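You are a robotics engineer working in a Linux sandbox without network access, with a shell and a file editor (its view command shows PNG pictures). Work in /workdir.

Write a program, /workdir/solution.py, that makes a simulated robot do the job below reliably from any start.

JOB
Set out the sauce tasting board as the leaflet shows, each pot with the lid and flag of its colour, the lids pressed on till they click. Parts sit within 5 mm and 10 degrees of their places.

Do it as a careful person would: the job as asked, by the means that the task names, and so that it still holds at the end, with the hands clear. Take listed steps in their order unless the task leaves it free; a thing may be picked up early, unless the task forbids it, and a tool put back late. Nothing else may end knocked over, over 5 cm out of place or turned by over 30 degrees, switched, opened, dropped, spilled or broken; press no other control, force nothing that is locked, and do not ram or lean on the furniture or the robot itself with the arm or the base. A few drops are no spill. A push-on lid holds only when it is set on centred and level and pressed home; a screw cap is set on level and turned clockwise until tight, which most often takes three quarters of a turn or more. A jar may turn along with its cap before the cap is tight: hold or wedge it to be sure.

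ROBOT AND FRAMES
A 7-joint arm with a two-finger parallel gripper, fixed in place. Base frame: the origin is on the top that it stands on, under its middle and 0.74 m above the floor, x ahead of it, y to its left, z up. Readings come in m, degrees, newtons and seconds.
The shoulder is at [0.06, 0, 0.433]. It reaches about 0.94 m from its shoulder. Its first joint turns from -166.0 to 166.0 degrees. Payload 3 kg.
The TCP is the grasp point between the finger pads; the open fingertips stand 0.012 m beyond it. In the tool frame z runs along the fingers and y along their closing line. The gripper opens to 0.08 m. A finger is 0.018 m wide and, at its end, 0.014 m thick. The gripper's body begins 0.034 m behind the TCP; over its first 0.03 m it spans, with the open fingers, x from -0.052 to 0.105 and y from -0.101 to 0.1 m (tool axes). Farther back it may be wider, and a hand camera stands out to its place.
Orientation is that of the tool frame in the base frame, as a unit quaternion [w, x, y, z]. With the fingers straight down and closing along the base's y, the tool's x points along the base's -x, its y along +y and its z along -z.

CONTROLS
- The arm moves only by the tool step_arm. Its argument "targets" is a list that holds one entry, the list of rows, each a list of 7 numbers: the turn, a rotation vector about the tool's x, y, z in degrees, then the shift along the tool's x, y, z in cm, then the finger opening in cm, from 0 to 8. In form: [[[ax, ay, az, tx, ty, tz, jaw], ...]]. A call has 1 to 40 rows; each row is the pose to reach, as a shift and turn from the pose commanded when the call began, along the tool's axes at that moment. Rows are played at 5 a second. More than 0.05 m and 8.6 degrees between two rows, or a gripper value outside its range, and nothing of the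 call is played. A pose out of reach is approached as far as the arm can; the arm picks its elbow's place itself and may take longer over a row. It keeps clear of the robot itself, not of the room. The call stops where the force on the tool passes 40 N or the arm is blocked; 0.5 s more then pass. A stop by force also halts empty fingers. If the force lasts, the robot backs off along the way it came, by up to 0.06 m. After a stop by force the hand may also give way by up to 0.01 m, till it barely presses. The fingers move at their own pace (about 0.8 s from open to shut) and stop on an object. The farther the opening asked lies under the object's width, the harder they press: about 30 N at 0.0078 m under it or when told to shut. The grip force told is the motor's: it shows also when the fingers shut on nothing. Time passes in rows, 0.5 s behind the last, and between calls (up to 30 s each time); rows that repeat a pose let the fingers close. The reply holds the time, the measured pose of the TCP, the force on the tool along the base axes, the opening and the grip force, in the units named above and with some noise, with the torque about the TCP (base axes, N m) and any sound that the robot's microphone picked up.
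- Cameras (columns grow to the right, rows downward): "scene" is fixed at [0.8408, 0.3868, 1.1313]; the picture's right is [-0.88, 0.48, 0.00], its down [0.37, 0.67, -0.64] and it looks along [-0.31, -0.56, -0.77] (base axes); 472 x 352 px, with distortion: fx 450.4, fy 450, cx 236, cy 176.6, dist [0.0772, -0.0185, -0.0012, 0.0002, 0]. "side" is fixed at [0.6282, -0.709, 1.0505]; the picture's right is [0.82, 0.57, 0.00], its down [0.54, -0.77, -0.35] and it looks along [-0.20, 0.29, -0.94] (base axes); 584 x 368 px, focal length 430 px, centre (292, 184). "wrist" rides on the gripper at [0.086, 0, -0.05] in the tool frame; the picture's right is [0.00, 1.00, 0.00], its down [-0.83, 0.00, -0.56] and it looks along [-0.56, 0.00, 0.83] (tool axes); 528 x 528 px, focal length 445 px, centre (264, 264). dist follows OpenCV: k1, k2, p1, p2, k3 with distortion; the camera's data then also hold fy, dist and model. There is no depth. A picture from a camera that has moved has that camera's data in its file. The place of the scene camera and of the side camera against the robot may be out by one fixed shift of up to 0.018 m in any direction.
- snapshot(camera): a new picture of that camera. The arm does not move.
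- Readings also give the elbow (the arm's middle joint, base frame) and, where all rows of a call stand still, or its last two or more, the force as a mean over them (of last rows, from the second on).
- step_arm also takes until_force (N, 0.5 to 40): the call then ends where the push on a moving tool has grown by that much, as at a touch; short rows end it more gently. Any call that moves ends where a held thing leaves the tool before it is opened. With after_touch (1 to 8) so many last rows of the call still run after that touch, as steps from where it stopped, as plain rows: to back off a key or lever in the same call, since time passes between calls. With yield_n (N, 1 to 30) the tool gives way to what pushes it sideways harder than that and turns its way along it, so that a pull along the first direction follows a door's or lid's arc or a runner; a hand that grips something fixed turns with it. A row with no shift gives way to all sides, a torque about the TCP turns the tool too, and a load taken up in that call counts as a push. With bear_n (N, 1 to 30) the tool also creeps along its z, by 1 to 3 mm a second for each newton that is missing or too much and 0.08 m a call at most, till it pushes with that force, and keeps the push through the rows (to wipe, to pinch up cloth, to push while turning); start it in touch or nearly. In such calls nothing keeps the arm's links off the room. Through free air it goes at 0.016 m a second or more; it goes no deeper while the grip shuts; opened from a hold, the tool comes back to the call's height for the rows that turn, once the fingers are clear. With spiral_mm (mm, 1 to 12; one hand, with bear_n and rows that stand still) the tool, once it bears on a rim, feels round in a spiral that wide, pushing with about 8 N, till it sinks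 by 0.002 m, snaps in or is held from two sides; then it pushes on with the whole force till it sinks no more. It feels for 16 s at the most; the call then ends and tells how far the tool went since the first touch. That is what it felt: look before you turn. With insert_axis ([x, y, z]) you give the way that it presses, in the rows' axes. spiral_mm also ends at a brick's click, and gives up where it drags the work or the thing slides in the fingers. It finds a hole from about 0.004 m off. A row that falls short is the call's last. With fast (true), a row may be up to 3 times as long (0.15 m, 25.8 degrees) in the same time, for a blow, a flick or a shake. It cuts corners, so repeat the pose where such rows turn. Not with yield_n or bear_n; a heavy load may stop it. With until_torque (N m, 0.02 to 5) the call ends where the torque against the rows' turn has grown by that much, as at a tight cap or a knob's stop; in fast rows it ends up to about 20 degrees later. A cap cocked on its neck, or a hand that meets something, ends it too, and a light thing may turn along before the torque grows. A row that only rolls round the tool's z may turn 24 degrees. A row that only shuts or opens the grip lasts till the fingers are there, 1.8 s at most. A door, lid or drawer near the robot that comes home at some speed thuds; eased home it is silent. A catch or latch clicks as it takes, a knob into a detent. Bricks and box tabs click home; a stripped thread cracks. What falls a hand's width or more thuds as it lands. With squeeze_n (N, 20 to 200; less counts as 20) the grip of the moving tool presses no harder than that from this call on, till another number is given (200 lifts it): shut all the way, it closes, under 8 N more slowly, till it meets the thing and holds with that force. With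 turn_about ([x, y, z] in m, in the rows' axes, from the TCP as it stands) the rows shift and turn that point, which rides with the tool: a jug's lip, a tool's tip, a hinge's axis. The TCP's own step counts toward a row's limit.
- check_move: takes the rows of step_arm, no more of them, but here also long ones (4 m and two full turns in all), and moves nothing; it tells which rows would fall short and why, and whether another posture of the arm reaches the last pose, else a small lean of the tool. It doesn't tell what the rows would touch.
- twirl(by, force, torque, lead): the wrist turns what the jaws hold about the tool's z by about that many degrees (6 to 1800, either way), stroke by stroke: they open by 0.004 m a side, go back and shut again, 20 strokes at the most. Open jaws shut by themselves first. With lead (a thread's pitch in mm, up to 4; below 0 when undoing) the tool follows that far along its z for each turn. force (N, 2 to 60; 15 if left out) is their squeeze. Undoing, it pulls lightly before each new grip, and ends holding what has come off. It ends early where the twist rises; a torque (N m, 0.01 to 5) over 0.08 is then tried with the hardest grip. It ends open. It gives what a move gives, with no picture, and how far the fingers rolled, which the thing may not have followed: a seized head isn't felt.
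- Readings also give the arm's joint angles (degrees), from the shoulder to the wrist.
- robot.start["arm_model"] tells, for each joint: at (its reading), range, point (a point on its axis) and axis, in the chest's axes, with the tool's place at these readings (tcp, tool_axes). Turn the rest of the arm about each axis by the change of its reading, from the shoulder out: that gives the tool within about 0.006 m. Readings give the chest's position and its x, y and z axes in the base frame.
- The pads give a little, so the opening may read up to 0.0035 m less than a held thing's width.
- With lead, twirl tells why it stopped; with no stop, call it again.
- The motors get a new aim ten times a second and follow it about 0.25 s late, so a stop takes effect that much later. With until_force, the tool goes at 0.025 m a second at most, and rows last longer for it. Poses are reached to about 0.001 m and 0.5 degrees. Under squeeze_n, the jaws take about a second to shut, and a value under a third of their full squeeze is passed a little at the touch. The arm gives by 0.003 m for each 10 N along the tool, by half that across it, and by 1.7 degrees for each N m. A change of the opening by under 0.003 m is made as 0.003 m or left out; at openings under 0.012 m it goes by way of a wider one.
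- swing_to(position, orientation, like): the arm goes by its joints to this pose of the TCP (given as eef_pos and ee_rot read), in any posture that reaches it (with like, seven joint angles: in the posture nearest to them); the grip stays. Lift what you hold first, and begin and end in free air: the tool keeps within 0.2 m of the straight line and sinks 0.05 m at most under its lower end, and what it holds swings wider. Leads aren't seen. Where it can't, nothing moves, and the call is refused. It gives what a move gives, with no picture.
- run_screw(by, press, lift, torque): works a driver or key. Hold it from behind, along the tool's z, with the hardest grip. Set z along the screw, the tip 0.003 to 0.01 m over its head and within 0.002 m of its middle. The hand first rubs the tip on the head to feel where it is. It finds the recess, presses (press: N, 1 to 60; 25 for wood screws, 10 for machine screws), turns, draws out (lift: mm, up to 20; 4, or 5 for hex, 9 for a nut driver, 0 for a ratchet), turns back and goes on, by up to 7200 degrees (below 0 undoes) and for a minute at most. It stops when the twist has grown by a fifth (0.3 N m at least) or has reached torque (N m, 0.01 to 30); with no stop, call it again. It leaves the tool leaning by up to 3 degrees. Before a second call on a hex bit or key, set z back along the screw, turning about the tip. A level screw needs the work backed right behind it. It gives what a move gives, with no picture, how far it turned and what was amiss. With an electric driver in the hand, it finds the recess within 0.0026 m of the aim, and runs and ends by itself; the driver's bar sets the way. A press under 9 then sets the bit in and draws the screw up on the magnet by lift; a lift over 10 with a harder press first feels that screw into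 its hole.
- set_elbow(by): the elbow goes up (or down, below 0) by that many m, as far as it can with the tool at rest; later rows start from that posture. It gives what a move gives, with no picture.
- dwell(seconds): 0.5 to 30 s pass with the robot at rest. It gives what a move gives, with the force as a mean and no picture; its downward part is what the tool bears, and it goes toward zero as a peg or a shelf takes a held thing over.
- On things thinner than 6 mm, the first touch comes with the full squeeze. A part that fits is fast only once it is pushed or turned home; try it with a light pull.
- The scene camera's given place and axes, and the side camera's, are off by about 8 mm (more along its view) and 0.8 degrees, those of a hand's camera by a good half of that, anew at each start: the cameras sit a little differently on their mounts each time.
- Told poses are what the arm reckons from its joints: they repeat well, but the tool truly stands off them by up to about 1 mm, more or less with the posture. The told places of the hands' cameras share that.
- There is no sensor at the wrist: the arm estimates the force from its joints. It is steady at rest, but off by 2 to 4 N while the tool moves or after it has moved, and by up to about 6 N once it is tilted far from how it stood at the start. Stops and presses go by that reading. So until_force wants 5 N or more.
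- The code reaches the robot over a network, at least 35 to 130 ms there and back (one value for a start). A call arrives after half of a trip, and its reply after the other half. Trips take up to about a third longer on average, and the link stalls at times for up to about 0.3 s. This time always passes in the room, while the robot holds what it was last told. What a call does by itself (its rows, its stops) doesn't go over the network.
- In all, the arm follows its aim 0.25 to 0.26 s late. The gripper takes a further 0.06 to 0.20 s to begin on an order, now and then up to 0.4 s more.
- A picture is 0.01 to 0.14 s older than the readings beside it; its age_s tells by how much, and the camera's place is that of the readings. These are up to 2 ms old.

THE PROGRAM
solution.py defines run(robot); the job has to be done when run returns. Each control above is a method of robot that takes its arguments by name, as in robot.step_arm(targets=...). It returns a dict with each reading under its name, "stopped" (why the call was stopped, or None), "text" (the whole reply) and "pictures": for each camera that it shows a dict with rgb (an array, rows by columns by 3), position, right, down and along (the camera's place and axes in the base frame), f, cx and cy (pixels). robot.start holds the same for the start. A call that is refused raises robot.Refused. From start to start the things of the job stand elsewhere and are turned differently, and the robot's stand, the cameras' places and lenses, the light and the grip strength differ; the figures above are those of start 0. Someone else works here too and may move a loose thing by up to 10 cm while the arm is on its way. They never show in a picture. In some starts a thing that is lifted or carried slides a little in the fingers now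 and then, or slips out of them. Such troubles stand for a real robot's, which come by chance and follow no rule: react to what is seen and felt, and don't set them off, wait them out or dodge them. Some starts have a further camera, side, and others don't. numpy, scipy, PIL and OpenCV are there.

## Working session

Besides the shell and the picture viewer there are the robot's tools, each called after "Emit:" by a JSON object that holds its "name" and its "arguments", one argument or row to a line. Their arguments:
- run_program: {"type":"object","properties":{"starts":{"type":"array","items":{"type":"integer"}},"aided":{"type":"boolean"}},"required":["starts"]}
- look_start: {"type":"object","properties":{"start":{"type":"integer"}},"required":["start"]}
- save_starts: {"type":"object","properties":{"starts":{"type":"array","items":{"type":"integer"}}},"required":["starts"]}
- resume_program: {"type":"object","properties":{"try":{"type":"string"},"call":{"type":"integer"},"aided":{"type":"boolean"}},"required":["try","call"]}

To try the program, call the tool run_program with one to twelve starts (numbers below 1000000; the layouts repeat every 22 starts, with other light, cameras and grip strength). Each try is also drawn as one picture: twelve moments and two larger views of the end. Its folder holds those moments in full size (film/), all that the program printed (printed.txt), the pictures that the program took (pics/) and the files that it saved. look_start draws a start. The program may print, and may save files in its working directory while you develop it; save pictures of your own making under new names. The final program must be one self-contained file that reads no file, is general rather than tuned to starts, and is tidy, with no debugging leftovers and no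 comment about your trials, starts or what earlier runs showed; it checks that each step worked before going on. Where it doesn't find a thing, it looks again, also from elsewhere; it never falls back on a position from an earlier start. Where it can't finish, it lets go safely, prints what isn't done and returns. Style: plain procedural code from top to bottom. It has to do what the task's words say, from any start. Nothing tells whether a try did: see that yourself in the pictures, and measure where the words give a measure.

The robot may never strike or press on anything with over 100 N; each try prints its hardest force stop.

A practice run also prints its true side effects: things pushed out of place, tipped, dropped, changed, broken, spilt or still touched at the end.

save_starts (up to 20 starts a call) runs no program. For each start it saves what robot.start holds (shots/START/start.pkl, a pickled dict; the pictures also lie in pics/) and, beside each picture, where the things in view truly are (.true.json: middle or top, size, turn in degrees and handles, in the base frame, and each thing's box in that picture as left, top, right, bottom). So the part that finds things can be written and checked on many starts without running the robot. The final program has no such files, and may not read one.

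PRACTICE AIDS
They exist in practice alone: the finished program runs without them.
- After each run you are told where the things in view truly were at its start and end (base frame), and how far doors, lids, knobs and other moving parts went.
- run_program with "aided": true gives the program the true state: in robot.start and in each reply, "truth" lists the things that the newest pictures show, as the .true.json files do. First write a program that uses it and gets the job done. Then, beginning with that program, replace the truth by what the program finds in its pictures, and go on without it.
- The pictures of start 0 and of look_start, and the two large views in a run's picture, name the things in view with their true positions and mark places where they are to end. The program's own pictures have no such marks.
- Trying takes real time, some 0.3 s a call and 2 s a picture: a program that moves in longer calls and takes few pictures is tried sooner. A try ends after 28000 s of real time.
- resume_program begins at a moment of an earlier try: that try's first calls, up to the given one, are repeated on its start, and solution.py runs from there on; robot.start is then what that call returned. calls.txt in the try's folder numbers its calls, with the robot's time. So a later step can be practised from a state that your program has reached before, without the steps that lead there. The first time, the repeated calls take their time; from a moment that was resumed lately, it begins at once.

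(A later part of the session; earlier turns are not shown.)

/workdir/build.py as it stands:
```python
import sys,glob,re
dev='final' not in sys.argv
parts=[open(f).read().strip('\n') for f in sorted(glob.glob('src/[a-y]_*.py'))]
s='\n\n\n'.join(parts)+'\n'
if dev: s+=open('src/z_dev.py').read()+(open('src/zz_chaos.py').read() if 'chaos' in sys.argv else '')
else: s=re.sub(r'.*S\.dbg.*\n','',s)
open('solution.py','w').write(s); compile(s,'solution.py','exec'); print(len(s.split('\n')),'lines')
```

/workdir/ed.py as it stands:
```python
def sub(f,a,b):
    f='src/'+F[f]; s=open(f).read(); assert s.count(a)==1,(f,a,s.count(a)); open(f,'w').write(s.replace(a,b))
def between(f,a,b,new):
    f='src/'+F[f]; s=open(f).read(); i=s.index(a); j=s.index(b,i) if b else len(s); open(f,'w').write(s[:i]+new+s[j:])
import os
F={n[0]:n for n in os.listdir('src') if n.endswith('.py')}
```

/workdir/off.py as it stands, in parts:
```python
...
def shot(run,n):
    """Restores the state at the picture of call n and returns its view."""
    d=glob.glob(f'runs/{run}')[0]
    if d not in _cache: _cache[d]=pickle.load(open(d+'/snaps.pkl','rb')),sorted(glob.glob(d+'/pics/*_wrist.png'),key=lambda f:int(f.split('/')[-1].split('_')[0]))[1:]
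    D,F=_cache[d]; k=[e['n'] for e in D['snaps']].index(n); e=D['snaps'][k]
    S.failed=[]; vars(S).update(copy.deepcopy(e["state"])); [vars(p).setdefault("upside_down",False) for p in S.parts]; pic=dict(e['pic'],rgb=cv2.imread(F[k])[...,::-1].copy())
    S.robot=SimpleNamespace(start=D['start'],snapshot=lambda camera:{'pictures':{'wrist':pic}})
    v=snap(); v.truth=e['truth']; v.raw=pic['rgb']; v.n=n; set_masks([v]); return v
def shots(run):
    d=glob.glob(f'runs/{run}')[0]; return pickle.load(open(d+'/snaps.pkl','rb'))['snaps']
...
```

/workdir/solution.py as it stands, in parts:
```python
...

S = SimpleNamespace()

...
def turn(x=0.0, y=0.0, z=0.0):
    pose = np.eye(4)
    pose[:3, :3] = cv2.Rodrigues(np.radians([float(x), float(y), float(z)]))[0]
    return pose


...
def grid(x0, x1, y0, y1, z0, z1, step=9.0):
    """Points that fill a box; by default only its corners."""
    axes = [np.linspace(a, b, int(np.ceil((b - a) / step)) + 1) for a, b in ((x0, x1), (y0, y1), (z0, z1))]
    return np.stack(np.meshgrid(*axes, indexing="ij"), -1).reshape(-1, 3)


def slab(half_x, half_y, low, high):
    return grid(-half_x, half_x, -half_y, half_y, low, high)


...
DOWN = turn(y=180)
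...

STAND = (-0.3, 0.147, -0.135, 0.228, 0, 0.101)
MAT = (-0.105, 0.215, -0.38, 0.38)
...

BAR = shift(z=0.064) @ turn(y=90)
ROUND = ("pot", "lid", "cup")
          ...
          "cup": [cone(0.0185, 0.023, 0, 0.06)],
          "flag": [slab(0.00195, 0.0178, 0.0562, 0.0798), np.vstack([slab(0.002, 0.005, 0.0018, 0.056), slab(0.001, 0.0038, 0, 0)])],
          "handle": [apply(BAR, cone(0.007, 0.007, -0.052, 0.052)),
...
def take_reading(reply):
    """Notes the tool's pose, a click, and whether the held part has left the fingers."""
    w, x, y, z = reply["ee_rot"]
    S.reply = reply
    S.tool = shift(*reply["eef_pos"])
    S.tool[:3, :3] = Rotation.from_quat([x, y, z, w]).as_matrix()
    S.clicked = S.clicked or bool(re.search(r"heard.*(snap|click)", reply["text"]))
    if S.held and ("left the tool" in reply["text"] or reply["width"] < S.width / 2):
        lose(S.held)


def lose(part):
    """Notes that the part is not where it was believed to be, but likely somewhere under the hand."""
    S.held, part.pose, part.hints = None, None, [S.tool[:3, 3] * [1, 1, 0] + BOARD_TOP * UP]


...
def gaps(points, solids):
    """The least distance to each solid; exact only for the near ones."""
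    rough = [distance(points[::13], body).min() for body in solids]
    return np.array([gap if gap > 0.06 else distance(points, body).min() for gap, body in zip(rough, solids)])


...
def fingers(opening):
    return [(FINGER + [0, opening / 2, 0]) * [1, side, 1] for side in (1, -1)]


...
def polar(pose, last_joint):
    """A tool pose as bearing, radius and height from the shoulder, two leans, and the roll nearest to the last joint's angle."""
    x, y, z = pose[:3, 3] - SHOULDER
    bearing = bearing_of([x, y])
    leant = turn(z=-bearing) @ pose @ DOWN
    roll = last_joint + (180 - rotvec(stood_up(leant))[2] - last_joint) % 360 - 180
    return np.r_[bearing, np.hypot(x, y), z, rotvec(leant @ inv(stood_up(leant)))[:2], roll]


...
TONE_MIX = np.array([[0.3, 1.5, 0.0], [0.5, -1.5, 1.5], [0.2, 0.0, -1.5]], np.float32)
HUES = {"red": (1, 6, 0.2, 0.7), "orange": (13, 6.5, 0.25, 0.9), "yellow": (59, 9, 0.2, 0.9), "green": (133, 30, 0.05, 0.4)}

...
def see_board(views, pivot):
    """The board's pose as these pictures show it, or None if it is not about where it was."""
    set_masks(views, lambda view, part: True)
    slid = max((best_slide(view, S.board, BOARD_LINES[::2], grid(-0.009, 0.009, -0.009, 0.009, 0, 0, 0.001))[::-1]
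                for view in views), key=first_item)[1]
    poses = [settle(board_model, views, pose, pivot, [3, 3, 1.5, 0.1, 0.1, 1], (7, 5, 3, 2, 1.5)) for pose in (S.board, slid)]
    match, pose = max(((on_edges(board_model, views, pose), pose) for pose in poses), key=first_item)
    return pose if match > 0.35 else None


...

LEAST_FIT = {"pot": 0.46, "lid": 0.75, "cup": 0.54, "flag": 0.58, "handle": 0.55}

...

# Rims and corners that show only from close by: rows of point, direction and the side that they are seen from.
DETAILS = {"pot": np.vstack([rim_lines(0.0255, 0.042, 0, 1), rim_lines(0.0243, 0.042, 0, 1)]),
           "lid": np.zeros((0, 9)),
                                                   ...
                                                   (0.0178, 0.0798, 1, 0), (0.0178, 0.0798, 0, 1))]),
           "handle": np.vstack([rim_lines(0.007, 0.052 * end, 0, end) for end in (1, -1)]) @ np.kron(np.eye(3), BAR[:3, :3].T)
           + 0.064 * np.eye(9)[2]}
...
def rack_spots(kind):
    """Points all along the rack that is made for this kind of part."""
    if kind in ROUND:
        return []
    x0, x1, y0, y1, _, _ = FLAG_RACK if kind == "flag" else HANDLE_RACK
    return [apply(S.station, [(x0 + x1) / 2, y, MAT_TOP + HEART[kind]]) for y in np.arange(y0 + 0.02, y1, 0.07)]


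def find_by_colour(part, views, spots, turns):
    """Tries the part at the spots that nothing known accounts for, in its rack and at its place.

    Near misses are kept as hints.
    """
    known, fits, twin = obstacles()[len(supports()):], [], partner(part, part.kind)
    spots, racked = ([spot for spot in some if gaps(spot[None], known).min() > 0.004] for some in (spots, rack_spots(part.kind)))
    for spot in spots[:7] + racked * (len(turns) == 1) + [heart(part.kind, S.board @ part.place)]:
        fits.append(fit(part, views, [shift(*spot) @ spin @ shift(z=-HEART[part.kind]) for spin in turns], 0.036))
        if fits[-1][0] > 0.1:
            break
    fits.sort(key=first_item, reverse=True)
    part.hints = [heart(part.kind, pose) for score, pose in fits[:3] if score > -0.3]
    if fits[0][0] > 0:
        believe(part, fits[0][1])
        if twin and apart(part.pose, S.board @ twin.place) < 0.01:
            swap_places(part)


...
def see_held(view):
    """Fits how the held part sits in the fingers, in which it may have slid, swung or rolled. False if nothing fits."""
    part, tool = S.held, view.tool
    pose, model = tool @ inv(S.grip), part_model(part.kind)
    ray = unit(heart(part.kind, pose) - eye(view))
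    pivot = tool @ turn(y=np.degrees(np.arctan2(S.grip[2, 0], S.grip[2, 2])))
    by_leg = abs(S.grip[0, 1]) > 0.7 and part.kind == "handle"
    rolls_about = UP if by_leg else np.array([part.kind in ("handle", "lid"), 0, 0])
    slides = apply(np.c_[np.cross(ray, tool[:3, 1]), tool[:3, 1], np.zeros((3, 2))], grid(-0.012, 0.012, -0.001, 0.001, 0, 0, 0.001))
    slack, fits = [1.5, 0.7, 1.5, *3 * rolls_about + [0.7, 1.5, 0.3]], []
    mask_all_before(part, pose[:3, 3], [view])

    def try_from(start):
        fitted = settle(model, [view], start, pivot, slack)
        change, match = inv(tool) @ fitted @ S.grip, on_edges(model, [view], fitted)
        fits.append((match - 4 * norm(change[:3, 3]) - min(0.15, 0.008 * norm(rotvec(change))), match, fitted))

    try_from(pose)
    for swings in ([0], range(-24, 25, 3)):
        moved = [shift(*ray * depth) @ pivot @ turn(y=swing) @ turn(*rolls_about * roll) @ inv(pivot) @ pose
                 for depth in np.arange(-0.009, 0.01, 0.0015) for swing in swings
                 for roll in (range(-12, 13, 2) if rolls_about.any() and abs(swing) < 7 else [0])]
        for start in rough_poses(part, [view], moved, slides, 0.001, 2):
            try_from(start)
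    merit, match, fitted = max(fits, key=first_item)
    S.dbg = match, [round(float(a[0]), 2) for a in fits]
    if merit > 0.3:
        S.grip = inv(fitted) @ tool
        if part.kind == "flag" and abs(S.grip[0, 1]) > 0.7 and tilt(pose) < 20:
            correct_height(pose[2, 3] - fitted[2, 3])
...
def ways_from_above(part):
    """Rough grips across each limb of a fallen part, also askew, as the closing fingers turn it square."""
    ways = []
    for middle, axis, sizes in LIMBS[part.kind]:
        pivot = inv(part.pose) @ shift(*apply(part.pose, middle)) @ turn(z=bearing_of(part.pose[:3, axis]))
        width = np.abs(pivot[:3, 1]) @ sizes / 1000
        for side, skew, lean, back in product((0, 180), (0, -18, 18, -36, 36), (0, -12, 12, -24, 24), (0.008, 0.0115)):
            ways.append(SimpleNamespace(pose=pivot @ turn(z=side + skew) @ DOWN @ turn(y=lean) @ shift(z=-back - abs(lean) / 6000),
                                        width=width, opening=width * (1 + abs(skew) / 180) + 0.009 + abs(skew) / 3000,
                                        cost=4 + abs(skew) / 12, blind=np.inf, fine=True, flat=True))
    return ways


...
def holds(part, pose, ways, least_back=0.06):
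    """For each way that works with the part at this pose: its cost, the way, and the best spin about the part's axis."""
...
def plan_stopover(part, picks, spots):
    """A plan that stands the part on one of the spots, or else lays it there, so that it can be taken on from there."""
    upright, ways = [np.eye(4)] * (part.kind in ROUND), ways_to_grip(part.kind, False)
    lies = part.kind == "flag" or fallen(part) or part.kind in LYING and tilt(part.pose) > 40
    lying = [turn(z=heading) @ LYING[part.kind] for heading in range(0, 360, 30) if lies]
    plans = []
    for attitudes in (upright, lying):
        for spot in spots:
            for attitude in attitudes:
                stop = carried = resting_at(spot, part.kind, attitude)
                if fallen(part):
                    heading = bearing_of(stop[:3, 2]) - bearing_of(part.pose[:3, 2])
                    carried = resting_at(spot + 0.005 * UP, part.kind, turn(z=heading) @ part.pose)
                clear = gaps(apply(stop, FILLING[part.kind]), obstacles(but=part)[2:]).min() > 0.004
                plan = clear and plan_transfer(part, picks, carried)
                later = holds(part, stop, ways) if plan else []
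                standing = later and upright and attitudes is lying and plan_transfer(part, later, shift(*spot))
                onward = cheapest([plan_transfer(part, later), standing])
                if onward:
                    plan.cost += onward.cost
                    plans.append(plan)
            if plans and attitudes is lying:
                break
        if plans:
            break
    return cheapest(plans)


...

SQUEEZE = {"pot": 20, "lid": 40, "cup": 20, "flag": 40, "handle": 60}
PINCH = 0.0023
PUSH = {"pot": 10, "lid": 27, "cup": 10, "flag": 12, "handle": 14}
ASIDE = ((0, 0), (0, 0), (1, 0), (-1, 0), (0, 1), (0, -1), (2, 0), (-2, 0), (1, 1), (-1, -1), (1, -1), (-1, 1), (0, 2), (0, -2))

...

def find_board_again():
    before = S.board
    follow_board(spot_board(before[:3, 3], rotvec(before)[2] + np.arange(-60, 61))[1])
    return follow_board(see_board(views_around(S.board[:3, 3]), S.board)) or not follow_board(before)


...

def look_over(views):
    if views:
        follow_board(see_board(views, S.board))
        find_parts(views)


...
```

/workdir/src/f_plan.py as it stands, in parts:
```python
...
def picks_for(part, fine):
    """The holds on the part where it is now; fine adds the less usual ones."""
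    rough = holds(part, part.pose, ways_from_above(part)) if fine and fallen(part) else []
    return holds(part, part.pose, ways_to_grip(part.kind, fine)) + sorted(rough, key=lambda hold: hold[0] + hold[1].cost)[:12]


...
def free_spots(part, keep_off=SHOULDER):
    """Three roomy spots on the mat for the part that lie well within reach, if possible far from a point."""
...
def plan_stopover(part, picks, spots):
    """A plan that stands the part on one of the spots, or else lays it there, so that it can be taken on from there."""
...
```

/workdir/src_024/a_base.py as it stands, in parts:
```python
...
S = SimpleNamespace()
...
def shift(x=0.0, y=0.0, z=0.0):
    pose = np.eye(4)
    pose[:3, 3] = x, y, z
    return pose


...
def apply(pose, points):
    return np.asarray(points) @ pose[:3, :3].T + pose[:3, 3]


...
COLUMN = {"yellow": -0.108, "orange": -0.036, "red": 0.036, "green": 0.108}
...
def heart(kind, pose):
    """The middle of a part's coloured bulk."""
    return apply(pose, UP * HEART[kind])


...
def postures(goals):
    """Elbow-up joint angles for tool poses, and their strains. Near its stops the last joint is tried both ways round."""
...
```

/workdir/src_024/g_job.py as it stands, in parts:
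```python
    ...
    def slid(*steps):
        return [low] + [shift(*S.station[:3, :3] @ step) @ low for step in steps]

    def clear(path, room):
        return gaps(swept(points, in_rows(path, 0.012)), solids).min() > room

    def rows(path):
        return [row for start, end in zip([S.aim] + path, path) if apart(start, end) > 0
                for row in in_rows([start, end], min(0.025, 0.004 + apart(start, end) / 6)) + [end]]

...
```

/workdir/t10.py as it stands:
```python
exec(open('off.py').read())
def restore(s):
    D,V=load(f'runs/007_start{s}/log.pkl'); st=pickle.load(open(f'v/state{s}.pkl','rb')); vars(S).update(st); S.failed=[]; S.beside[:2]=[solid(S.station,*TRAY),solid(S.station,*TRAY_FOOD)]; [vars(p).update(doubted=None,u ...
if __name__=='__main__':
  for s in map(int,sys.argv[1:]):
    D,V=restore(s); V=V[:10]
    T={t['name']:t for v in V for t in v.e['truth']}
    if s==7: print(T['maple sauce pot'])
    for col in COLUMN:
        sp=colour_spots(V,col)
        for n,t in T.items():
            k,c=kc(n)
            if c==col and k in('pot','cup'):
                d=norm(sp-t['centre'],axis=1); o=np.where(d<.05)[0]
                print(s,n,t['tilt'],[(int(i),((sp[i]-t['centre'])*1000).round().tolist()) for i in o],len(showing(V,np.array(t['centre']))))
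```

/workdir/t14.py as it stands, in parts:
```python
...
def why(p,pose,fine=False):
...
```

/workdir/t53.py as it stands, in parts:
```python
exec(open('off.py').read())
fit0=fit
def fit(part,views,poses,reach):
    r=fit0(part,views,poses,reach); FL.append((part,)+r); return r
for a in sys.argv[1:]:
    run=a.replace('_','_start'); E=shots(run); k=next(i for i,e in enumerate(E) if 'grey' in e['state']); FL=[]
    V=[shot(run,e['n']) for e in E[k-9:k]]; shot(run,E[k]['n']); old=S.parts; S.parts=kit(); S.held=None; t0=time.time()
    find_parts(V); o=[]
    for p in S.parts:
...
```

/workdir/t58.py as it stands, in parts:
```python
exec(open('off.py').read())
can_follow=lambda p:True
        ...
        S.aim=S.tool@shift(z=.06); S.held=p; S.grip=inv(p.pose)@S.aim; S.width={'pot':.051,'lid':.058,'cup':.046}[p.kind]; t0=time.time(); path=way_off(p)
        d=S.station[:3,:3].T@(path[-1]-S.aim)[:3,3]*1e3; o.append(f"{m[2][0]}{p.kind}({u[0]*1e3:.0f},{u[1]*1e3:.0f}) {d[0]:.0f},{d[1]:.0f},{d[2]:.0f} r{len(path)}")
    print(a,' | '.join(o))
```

```bash
cd /workdir && python3 - <<'E'
exec(open('ed.py').read())
between('g','''        first = next((x for x''','''    return rows([shift(z=0.04)''','''        first = next((x for x in np.arange(inward, 0, 0.005) if clear(slid((x, 0, 0)), 0.005)), 0)
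        detours = product(np.arange(-12, 13) * 0.02, np.arange(0, 0.13, 0.012))
        for y, z in sorted(detours, key=lambda detour: (detour[1] + 0.01) * (abs(detour[0]) + 0.2)):
            for x in np.linspace(first, 0.004, 4):
                path = slid((x, 0, 0), (x, 0, z), (x, y, z), (inward, y, z), (inward, y, max(z, 0.035)))
                if clear(path[-2:], 0.012) and clear(path[1:], 0.004) and postures(path)[1].max() < 4 and can_follow(path):
                    return rows(path)
''')
E
sed -i 's/ r{len(path)}"/ r{len(path)} zmid{(path[len(path)*2\/\/3]-S.aim)[2,3]*1e3:.0f} {time.time()-t0:.0f}s"/' t58.py
(python3 t58.py 025_112 025_113 025_114 025_115 025_116 025_117 >/tmp/a.txt & python3 t58.py 025_119 025_121 025_122 025_123 023_17 021_107 > /tmp/b.txt; wait; cat /tmp/a.txt /tmp/b.txt)
```

```text
025_112 rpot(232,-215) -102,-40,50 r30 zmid15 0s | olid(196,195) -66,40,40 r30 zmid29 2s
025_113 olid(227,169) -97,80,50 r34 zmid27 2s | glid(229,339) -99,40,50 r28 zmid15 0s
025_114 gpot(235,61) -105,120,50 r35 zmid27 2s | rpot(234,-106) -104,-140,50 r34 zmid27 1s
025_115 opot(210,-208) -80,-80,40 r28 zmid5 0s | ypot(211,-368) -81,-20,40 r26 zmid5 0s | rpot(214,87) -84,200,40 r35 zmid17 1s | glid(219,367) -89,0,50 r18 zmid19 0s
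025_116 rpot(232,-150) -102,-100,50 r34 zmid27 2s | ypot(236,-332) -106,0,50 r18 zmid19 0s | glid(202,332) -72,40,40 r28 zmid5 0s | olid(229,2) -99,-240,50 r35 zmid15 1s
025_117 opot(234,-86) -104,-160,50 r32 zmid15 1s | olid(197,220) -67,80,40 r33 zmid17 1s | glid(199,353) -69,-60,40 r29 zmid5 0s
025_119 rpot(194,-198) 0,0,40 r6 zmid40 0s | gpot(232,-65) -102,-180,50 r33 zmid15 1s | olid(224,216) -94,100,50 r31 zmid15 1s | glid(194,392) 0,0,40 r6 zmid40 0s
025_121 rpot(235,-29) -105,200,50 r38 zmid27 2s | gpot(234,-129) -104,-100,50 r30 zmid15 1s | olid(190,181) 0,0,40 r6 zmid40 0s | glid(208,364) -78,60,50 r30 zmid15 0s
025_122 opot(259,-122) -129,-20,87 r30 zmid87 7s | gpot(234,-373) -104,0,50 r26 zmid27 2s | glid(192,381) 0,0,40 r6 zmid40 0s
025_123 rpot(234,-157) -104,-80,50 r34 zmid27 1s | ypot(255,-275) -125,-60,50 r31 zmid15 0s | glid(200,176) -70,60,40 r29 zmid5 0s | olid(222,14) -92,220,50 r33 zmid15 1s
023_17 rpot(236,-7) -106,180,50 r36 zmid27 2s | olid(209,183) -79,60,40 r34 zmid29 1s | glid(193,373) 0,0,40 r6 zmid40 0s
021_107 ypot(207,-331) -77,60,40 r29 zmid5 0s | opot(207,-100) -77,-140,40 r29 zmid17 2s | olid(208,207) -78,160,40 r35 zmid17 2s | rlid(228,393) -98,-0,50 r18 zmid19 0s
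```

```bash
cd /workdir; cat > t62.py <<'E'
exec(open('t14.py').read())
for n in (192,208,300):
    run='025_start118'; n=max(e['n'] for e in shots(run) if e['n']<=n); v=shot(run,n); p=P('green_lid')
    print(n,apply(inv(S.station),heart('lid',p.pose))*1e3,len(picks_for(p,True))); why(p,p.pose,True)
    for c in COLUMN:
        q=P(c+'_flag'); pk=picks_for(q,False); sp=free_spots(q,heart('lid',p.pose)); pl=plan_stopover(q,pk,sp); pf=picks_for(q,True); pl2=plan_stopover(q,pf,sp)
        print(c,(apply(inv(S.station),heart('flag',q.pose))*1e3).round(),'picks',[(round(c,1),w.width) for c,w,s in pk if w.width>.01],len(sp),pl and pl.cost,'fine',len([1 for c,w,s in pf if w.width>.01]),pl2 and pl2.cost)
E
python3 t62.py
```

```text
192 [116.1 -89.   17. ] 0
 unreachable 7 reachable 593
  way17 b6 spin8 lean6 strain1.2 tips mat 5 palm oflag -1
  way7 b12 spin20 lean12 strain0.0 tips mat 3 palm oflag -1
  way20 b12 spin20 lean12 strain0.0 tips mat 5 palm oflag -1
  way9 b24 spin21 lean24 strain0.0 tips oflag -2 palm gflag -1
yellow [165.  34.  74.] picks [(np.float64(3.2), 0.035), (np.float64(0.8), 0.035), (np.float64(1.5), 0.035)] 3 23.302742917412807 fine 7 23.302742917412807
orange [ 165. -102.   74.] picks [(np.float64(1.3), 0.035), (np.float64(3.4), 0.035)] 3 None fine 6 None
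red [165. 102.  74.] picks [(np.float64(1.4), 0.035), (np.float64(0.8), 0.035), (np.float64(1.5), 0.035)] 3 21.866657251727656 fine 6 21.866657251727656
green [165. -34.  74.] picks [(np.float64(6.3), 0.035), (np.float64(0.8), 0.035), (np.float64(3.6), 0.035)] 3 26.243549779305464 fine 7 26.243549779305464
208 [116.1 -89.   17. ] 0
 unreachable 7 reachable 593
  way6 b6 spin6 lean6 strain0.0 tips mat 3 palm ylid -1
  way18 b0 spin6 lean0 strain0.0 tips mat 5 palm oflag -1
  way5 b0 spin6 lean0 strain0.0 tips mat 3 palm oflag -1
  way21 b18 spin22 lean18 strain0.0 tips oflag -2 palm oflag -1
yellow [165.  34.  74.] picks [(np.float64(3.2), 0.035), (np.float64(0.8), 0.035), (np.float64(1.5), 0.035)] 3 23.30697520433211 fine 7 23.30697520433211
orange [ 165. -102.   74.] picks [(np.float64(1.3), 0.035), (np.float64(3.4), 0.035)] 3 None fine 6 None
red [165. 102.  74.] picks [(np.float64(1.4), 0.035), (np.float64(0.8), 0.035), (np.float64(1.5), 0.035)] 3 21.870889538646956 fine 6 21.870889538646956
green [172. 346.  12.] picks [(np.float64(0.6), 0.035), (np.float64(1.2), 0.035), (np.float64(4.3), 0.035), (np.float64(4.6), 0.035)] 3 16.793589783743556 fine 10 16.64273979709425
300 [116.11 -89.2   17.  ] 0
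 unreachable 7 reachable 593
  way18 b0 spin6 lean0 strain0.0 tips mat 5 palm oflag -1
  way5 b0 spin6 lean0 strain0.0 tips mat 3 palm oflag -1
  way21 b18 spin22 lean18 strain0.0 tips oflag -2 palm oflag -1
  way15 b18 spin10 lean18 strain0.2 tips oflag -2 palm oflag -1
yellow [165.  34.  74.] picks [(np.float64(3.4), 0.035), (np.float64(0.8), 0.035), (np.float64(1.5), 0.035)] 3 23.468362644741973 fine 7 23.468362644741973
orange [ 165. -102.   74.] picks [(np.float64(1.3), 0.035), (np.float64(3.4), 0.035)] 3 None fine 6 None
red [171. 216.  13.] picks [(np.float64(0.6), 0.035), (np.float64(1.8), 0.035), (np.float64(4.9), 0.035)] 3 17.36818364090563 fine 17 17.09503872656815
green [173. 343.  14.] picks [(np.float64(0.7), 0.035), (np.float64(1.4), 0.035), (np.float64(5.3), 0.035)] 3 16.953711998435853 fine 17 16.621640692474056
```

```bash
cd /workdir && grep -E "PLAN|see_board|!|spiral " runs/025_start120/log.txt | grep -v " \. " | sed -E 's/^ *[0-9.]+ //; s/see_board .* total/tot/' | awk '/tot/{if(l!=1)printf "%s %s %s %s\n",$1,$3,$4,$7; l=1; next}{l=0; print}' | cut -c1-70 | paste - - | head -40
```

```text
#34 == PLAN yellow_pot final cost 0.0 lean 0,0 	#44 [-0.3 0.3 -0.1]
#50 == PLAN red_pot final cost 0.2 lean 12,12 	#60 [-0.2 0.3 -0.1]
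#66 == PLAN orange_pot final cost 3.4 lean 17,24 	#76 [-0.6 -0.1 -0.2]
#82 == PLAN green_pot PARK cost 13.7 lean 27,26 	#96 == PLAN green_pot final cost 6.9 lean 47,36 
#108 [-0.3 -0.5 0.0]	#114 == PLAN yellow_lid final cost 0.0 lean 0,0 
#123  !chaos yellow_lid	#126  !lose yellow_lid
#137 [-0.1 0.1 -0.1]	#137 == PLAN orange_lid final cost 0.0 lean 0,0 
#148 [-0.7 -0.1 -0.1]	#155 == PLAN green_lid final cost 0.3 lean 0,12 
#166 [-0.1 -1.2 0.0]	#176   spiral 6.3
#180 == PLAN red_lid final cost 2.8 lean 27,12 	#190 [-1.2 -0.2 0.4]
#197 == PLAN green_flag PARK cost 22.4 lean 60,30 	#212 == PLAN yellow_lid final cost 5.1 lean 12,12 FINE
#217  !confirm yellow_lid -0.05 LOST was at [391 -361 16] tilt 0 err [	#227 [-1.4 -0.1 0.4]
#227 == PLAN yellow_lid final cost 7.6 lean 12,12 FINE	#238 [-2.0 -0.5 0.4]
#245 == PLAN yellow_flag final cost 0.1 lean 0,0 	#249  !confirm yellow_flag -0.06 LOST was at [441 -325 50] tilt 0 err 
#259 [-1.1 0.1 0.4]	#259 == PLAN orange_flag final cost 0.1 lean 0,0 
#269 [-1.6 -0.6 0.3]	#275 == PLAN yellow_flag final cost 0.2 lean 0,0 
#285 [-1.9 -0.5 0.4]	#291 == PLAN red_flag final cost 0.3 lean 12,12 
#301 [-1.7 -0.9 0.3]	#307 == PLAN green_flag final cost 8.7 lean 54,36 
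#314  !lose green_flag	#325 [-0.1 -0.2 1.0]
#325 == PLAN green_flag final cost 10.5 lean 53,36 	#337 [-2.1 -0.4 0.5]
#343 == PLAN green_cup final cost 0.3 lean 12,12 	#354 [-2.0 -0.1 0.4]
#360 == PLAN orange_cup final cost 0.7 lean 12,12 	#370 [-2.2 -1.0 0.3]
#376 == PLAN black_handle+ final cost 6.3 lean 24,24 	#387 [-1.5 -1.0 0.5]
#393 == PLAN black_handle- final cost 7.9 lean 27,27 	#404 [-2.4 -0.6 0.3]
```

```bash
cd /workdir && python3 - <<'E'
exec(open('ed.py').read())
sub('g','''SQUEEZE = {"pot": 20, "lid": 40, "cup": 20, "flag": 40, "handle": 60}
PINCH = 0.0023
PUSH = {"pot": 10, "lid": 27, "cup": 10, "flag": 12, "handle": 14}
ASIDE''','''# Newtons with which each kind of part is gripped, and pushed home.
SQUEEZE = {"pot": 20, "lid": 40, "cup": 20, "flag": 40, "handle": 60}
PUSH = {"pot": 10, "lid": 27, "cup": 10, "flag": 12, "handle": 14}
# Fingers shut only this far under a lid's width let it pivot between them.
PINCH = 0.0023
# Where the tries at a place aim, in strides along the tool's x and y.
ASIDE''')
sub('b','''reply["width"] < S.width / 2):
        lose(S.held)''','''reply["width"] < S.width / 2):
        print(f"The {S.held.colour} {S.held.kind} slipped out of the fingers.")
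        lose(S.held)''')
sub('a','S = SimpleNamespace()','''# What is known at present: the robot's readings, the board's pose, the parts, and what the hand holds.
S = SimpleNamespace()''')
sub('a','STAND = (','# Boxes as the ranges of x, y and z: the robot\'s stand in the base frame, the others in the board\'s frame.\nSTAND = (')
sub('a','BAR = shift(z=0.064)','# The parts\' shapes, as the points of convex bodies.\nBAR = shift(z=0.064)')
sub('c','HUES = {','# For each colour: its hue, the spread of that, and how vivid it is at the least and in full.\nHUES = {')
sub('d','LEAST_FIT = {','# The share of a part\'s outline that has to lie on edges for it to count as seen.\nLEAST_FIT = {')
E
python3 build.py final; python3 - <<'E'
import ast,re,collections
s=open('/workdir/solution.py').read(); t=ast.parse(s)
loads=collections.Counter(n.id for n in ast.walk(t) if isinstance(n,ast.Name) and isinstance(n.ctx,ast.Load))
top=[n.name for n in t.body if isinstance(n,ast.FunctionDef)]+[x.id for n in t.body if isinstance(n,ast.Assign) for tt in n.targets for x in ast.walk(tt) if isinstance(x,ast.Name)]+[a.asname or a.name for n in t.body if isinstance(n,(ast.Import,ast.ImportFrom)) for a in n.names]
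print('unused top',[n for n in top if not loads[n]], 'dups',[n for n,c in collections.Counter(top).items() if c>1])
for f in ast.walk(t):
    if isinstance(f,ast.FunctionDef):
        L={n.id for n in ast.walk(f) if isinstance(n,ast.Name) and isinstance(n.ctx,ast.Load)}
        St={n.id for n in ast.walk(f) if isinstance(n,ast.Name) and isinstance(n.ctx,ast.Store)}|{a.arg for a in f.args.args}
        u=St-L-{'_'}; sh=St&set(top)
        if u or sh: print(f.name,'unused',u,'shadows',sh)
import builtins
allst={n.id for n in ast.walk(t) if isinstance(n,ast.Name) and isinstance(n.ctx,ast.Store)}|{n.arg for n in ast.walk(t) if isinstance(n,ast.arg)}|{n.name for n in ast.walk(t) if isinstance(n,(ast.FunctionDef,ast.ExceptHandler))}|set(top)
print('undefined',[n for n in loads if n not in allst and not hasattr(builtins,n)])
for i,l in enumerate(s.split('\n')):
    if len(l)>128 or l!=l.rstrip(): print(i+1,len(l),l.strip()[:70])
print(re.findall(r'.*(?:_log|dbg|open\(|pickle|truth|start \d|trial).*',s))
E
```

```text
1600 lines
unused top ['run'] dups []
board_model unused {'view', 'pose'} shadows set()
see_held unused set() shadows {'swing'}
plan_stopover unused set() shadows {'attitudes'}
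undefined []
131 133 "flag": [slab(0.00195, 0.0178, 0.0562, 0.0798), np.vstack([slab(0.002,
393 129 """A tool pose as bearing, radius and height from the shoulder, two le
764 132 "flag": np.array([[x, side * y, z, 1, 0, 0, 0, side * out, up] for x i
765 129 for y, z, out, up in ((0.0044, 0.0009, 1, -0.25), (0.0044, 0.0009, 1, 
935 129 spots, racked = ([spot for spot in some if gaps(spot[None], known).min
1001 133 slides = apply(np.c_[np.cross(ray, tool[:3, 1]), tool[:3, 1], np.zeros
1124 131 ways.append(SimpleNamespace(pose=pivot @ turn(z=side + skew) @ DOWN @ 
[]
```

```bash
cd /workdir && python3 - <<'E'
exec(open('ed.py').read())
sub('a','''[slab(0.00195, 0.0178, 0.0562, 0.0798), np.vstack([slab(0.002, 0.005, 0.0018, 0.056), slab(0.001, 0.0038, 0, 0)])],''','''[slab(0.00195, 0.0178, 0.0562, 0.0798),
                   np.vstack([slab(0.002, 0.005, 0.0018, 0.056), slab(0.001, 0.0038, 0, 0)])],''')
sub('b','''"""A tool pose as bearing, radius and height from the shoulder, two leans, and the roll nearest to the last joint's angle."""''','''"""A tool pose as bearing, radius and height from the shoulder, two leans, and the roll nearest to the last joint's."""''')
between('d','''           "flag": np.array([[x, side''','''           "handle": np.vstack([rim_lines''','''           "flag": np.array([[x, side * y, z, 1, 0, 0, 0, side * out, up]
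                             for x in np.linspace(-0.001, 0.001, 6) for side in (1, -1) for y, z, out, up in FLAG_CORNERS]),
''')
sub('d','''# Rims and corners that show only from close by: rows of point, direction and the side that they are seen from.
''','''FLAG_CORNERS = ((0.0044, 0.0009, 1, -0.25), (0.0044, 0.0009, 1, -0.3), (0.0178, 0.0562, 1, 0),
                (0.0178, 0.0798, 1, 0), (0.0178, 0.0798, 0, 1))

# Rims and corners that show only from close by: rows of point, direction and the side that they are seen from.
''')
sub('d','''    spots, racked = ([spot for spot in some if gaps(spot[None], known).min() > 0.004] for some in (spots, rack_spots(part.kind)))''','''    spots, racked = ([spot for spot in some if gaps(spot[None], known).min() > 0.004]
                     for some in (spots, rack_spots(part.kind)))''')
sub('d','''    slides = apply(np.c_[np.cross(ray, tool[:3, 1]), tool[:3, 1], np.zeros((3, 2))], grid(-0.012, 0.012, -0.001, 0.001, 0, 0, 0.001))''','''    slides = grid(-0.012, 0.012, -0.001, 0.001, 0, 0, 0.001) @ np.array([np.cross(ray, tool[:3, 1]), tool[:3, 1], ray])''')
sub('d','turn(y=swing) @ turn(*rolls_about','turn(y=swung) @ turn(*rolls_about')
sub('d','for swing in swings','for swung in swings')
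sub('d','abs(swing) < 7','abs(swung) < 7')
sub('f','''        for side, skew, lean, back in product((0, 180), (0, -18, 18, -36, 36), (0, -12, 12, -24, 24), (0.008, 0.0115)):
            ways.append(SimpleNamespace(pose=pivot @ turn(z=side + skew) @ DOWN @ turn(y=lean) @ shift(z=-back - abs(lean) / 6000),
                                        width=width, opening''','''        for side, skew, lean, back in product((0, 180), (0, -18, 18, -36, 36), (0, -12, 12, -24, 24), (0.008, 0.0115)):
            pose = pivot @ turn(z=side + skew) @ DOWN @ turn(y=lean) @ shift(z=-back - abs(lean) / 6000)
            ways.append(SimpleNamespace(pose=pose, width=width, opening''')
sub('f','''    for attitudes in (upright, lying):
        for spot in spots:
            for attitude in attitudes:''','''    for choices in (upright, lying):
        for spot in spots:
            for attitude in choices:''')
sub('f','upright and attitudes is lying and','upright and choices is lying and')
sub('f','if plans and attitudes is lying:','if plans and choices is lying:')
sub('c','''    """The board's pose as these pictures show it, or None if it is not about where it was."""
''','''    """The board's pose as these pictures show it, or None if it is not about where it was."""
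    if not views:
        return None
''')
sub('g','''def find_board_again():
''','''def find_board_again():
    """Looks for a board that has been moved, first from above, then closely. True if it was found."""
''')
sub('g','''def look_over(views):
''','''def look_over(views):
    """Brings the board's pose and those of the parts up to date with the pictures."""
''')
E
python3 build.py final && python3 -c "
import solution" && python3 t53.py 025_117 2>&1 | tail -5 | cut -c1-300; cp -r src src_final1; cp solution.py final1.py
```

```text
1608 lines
025_117  18s
```

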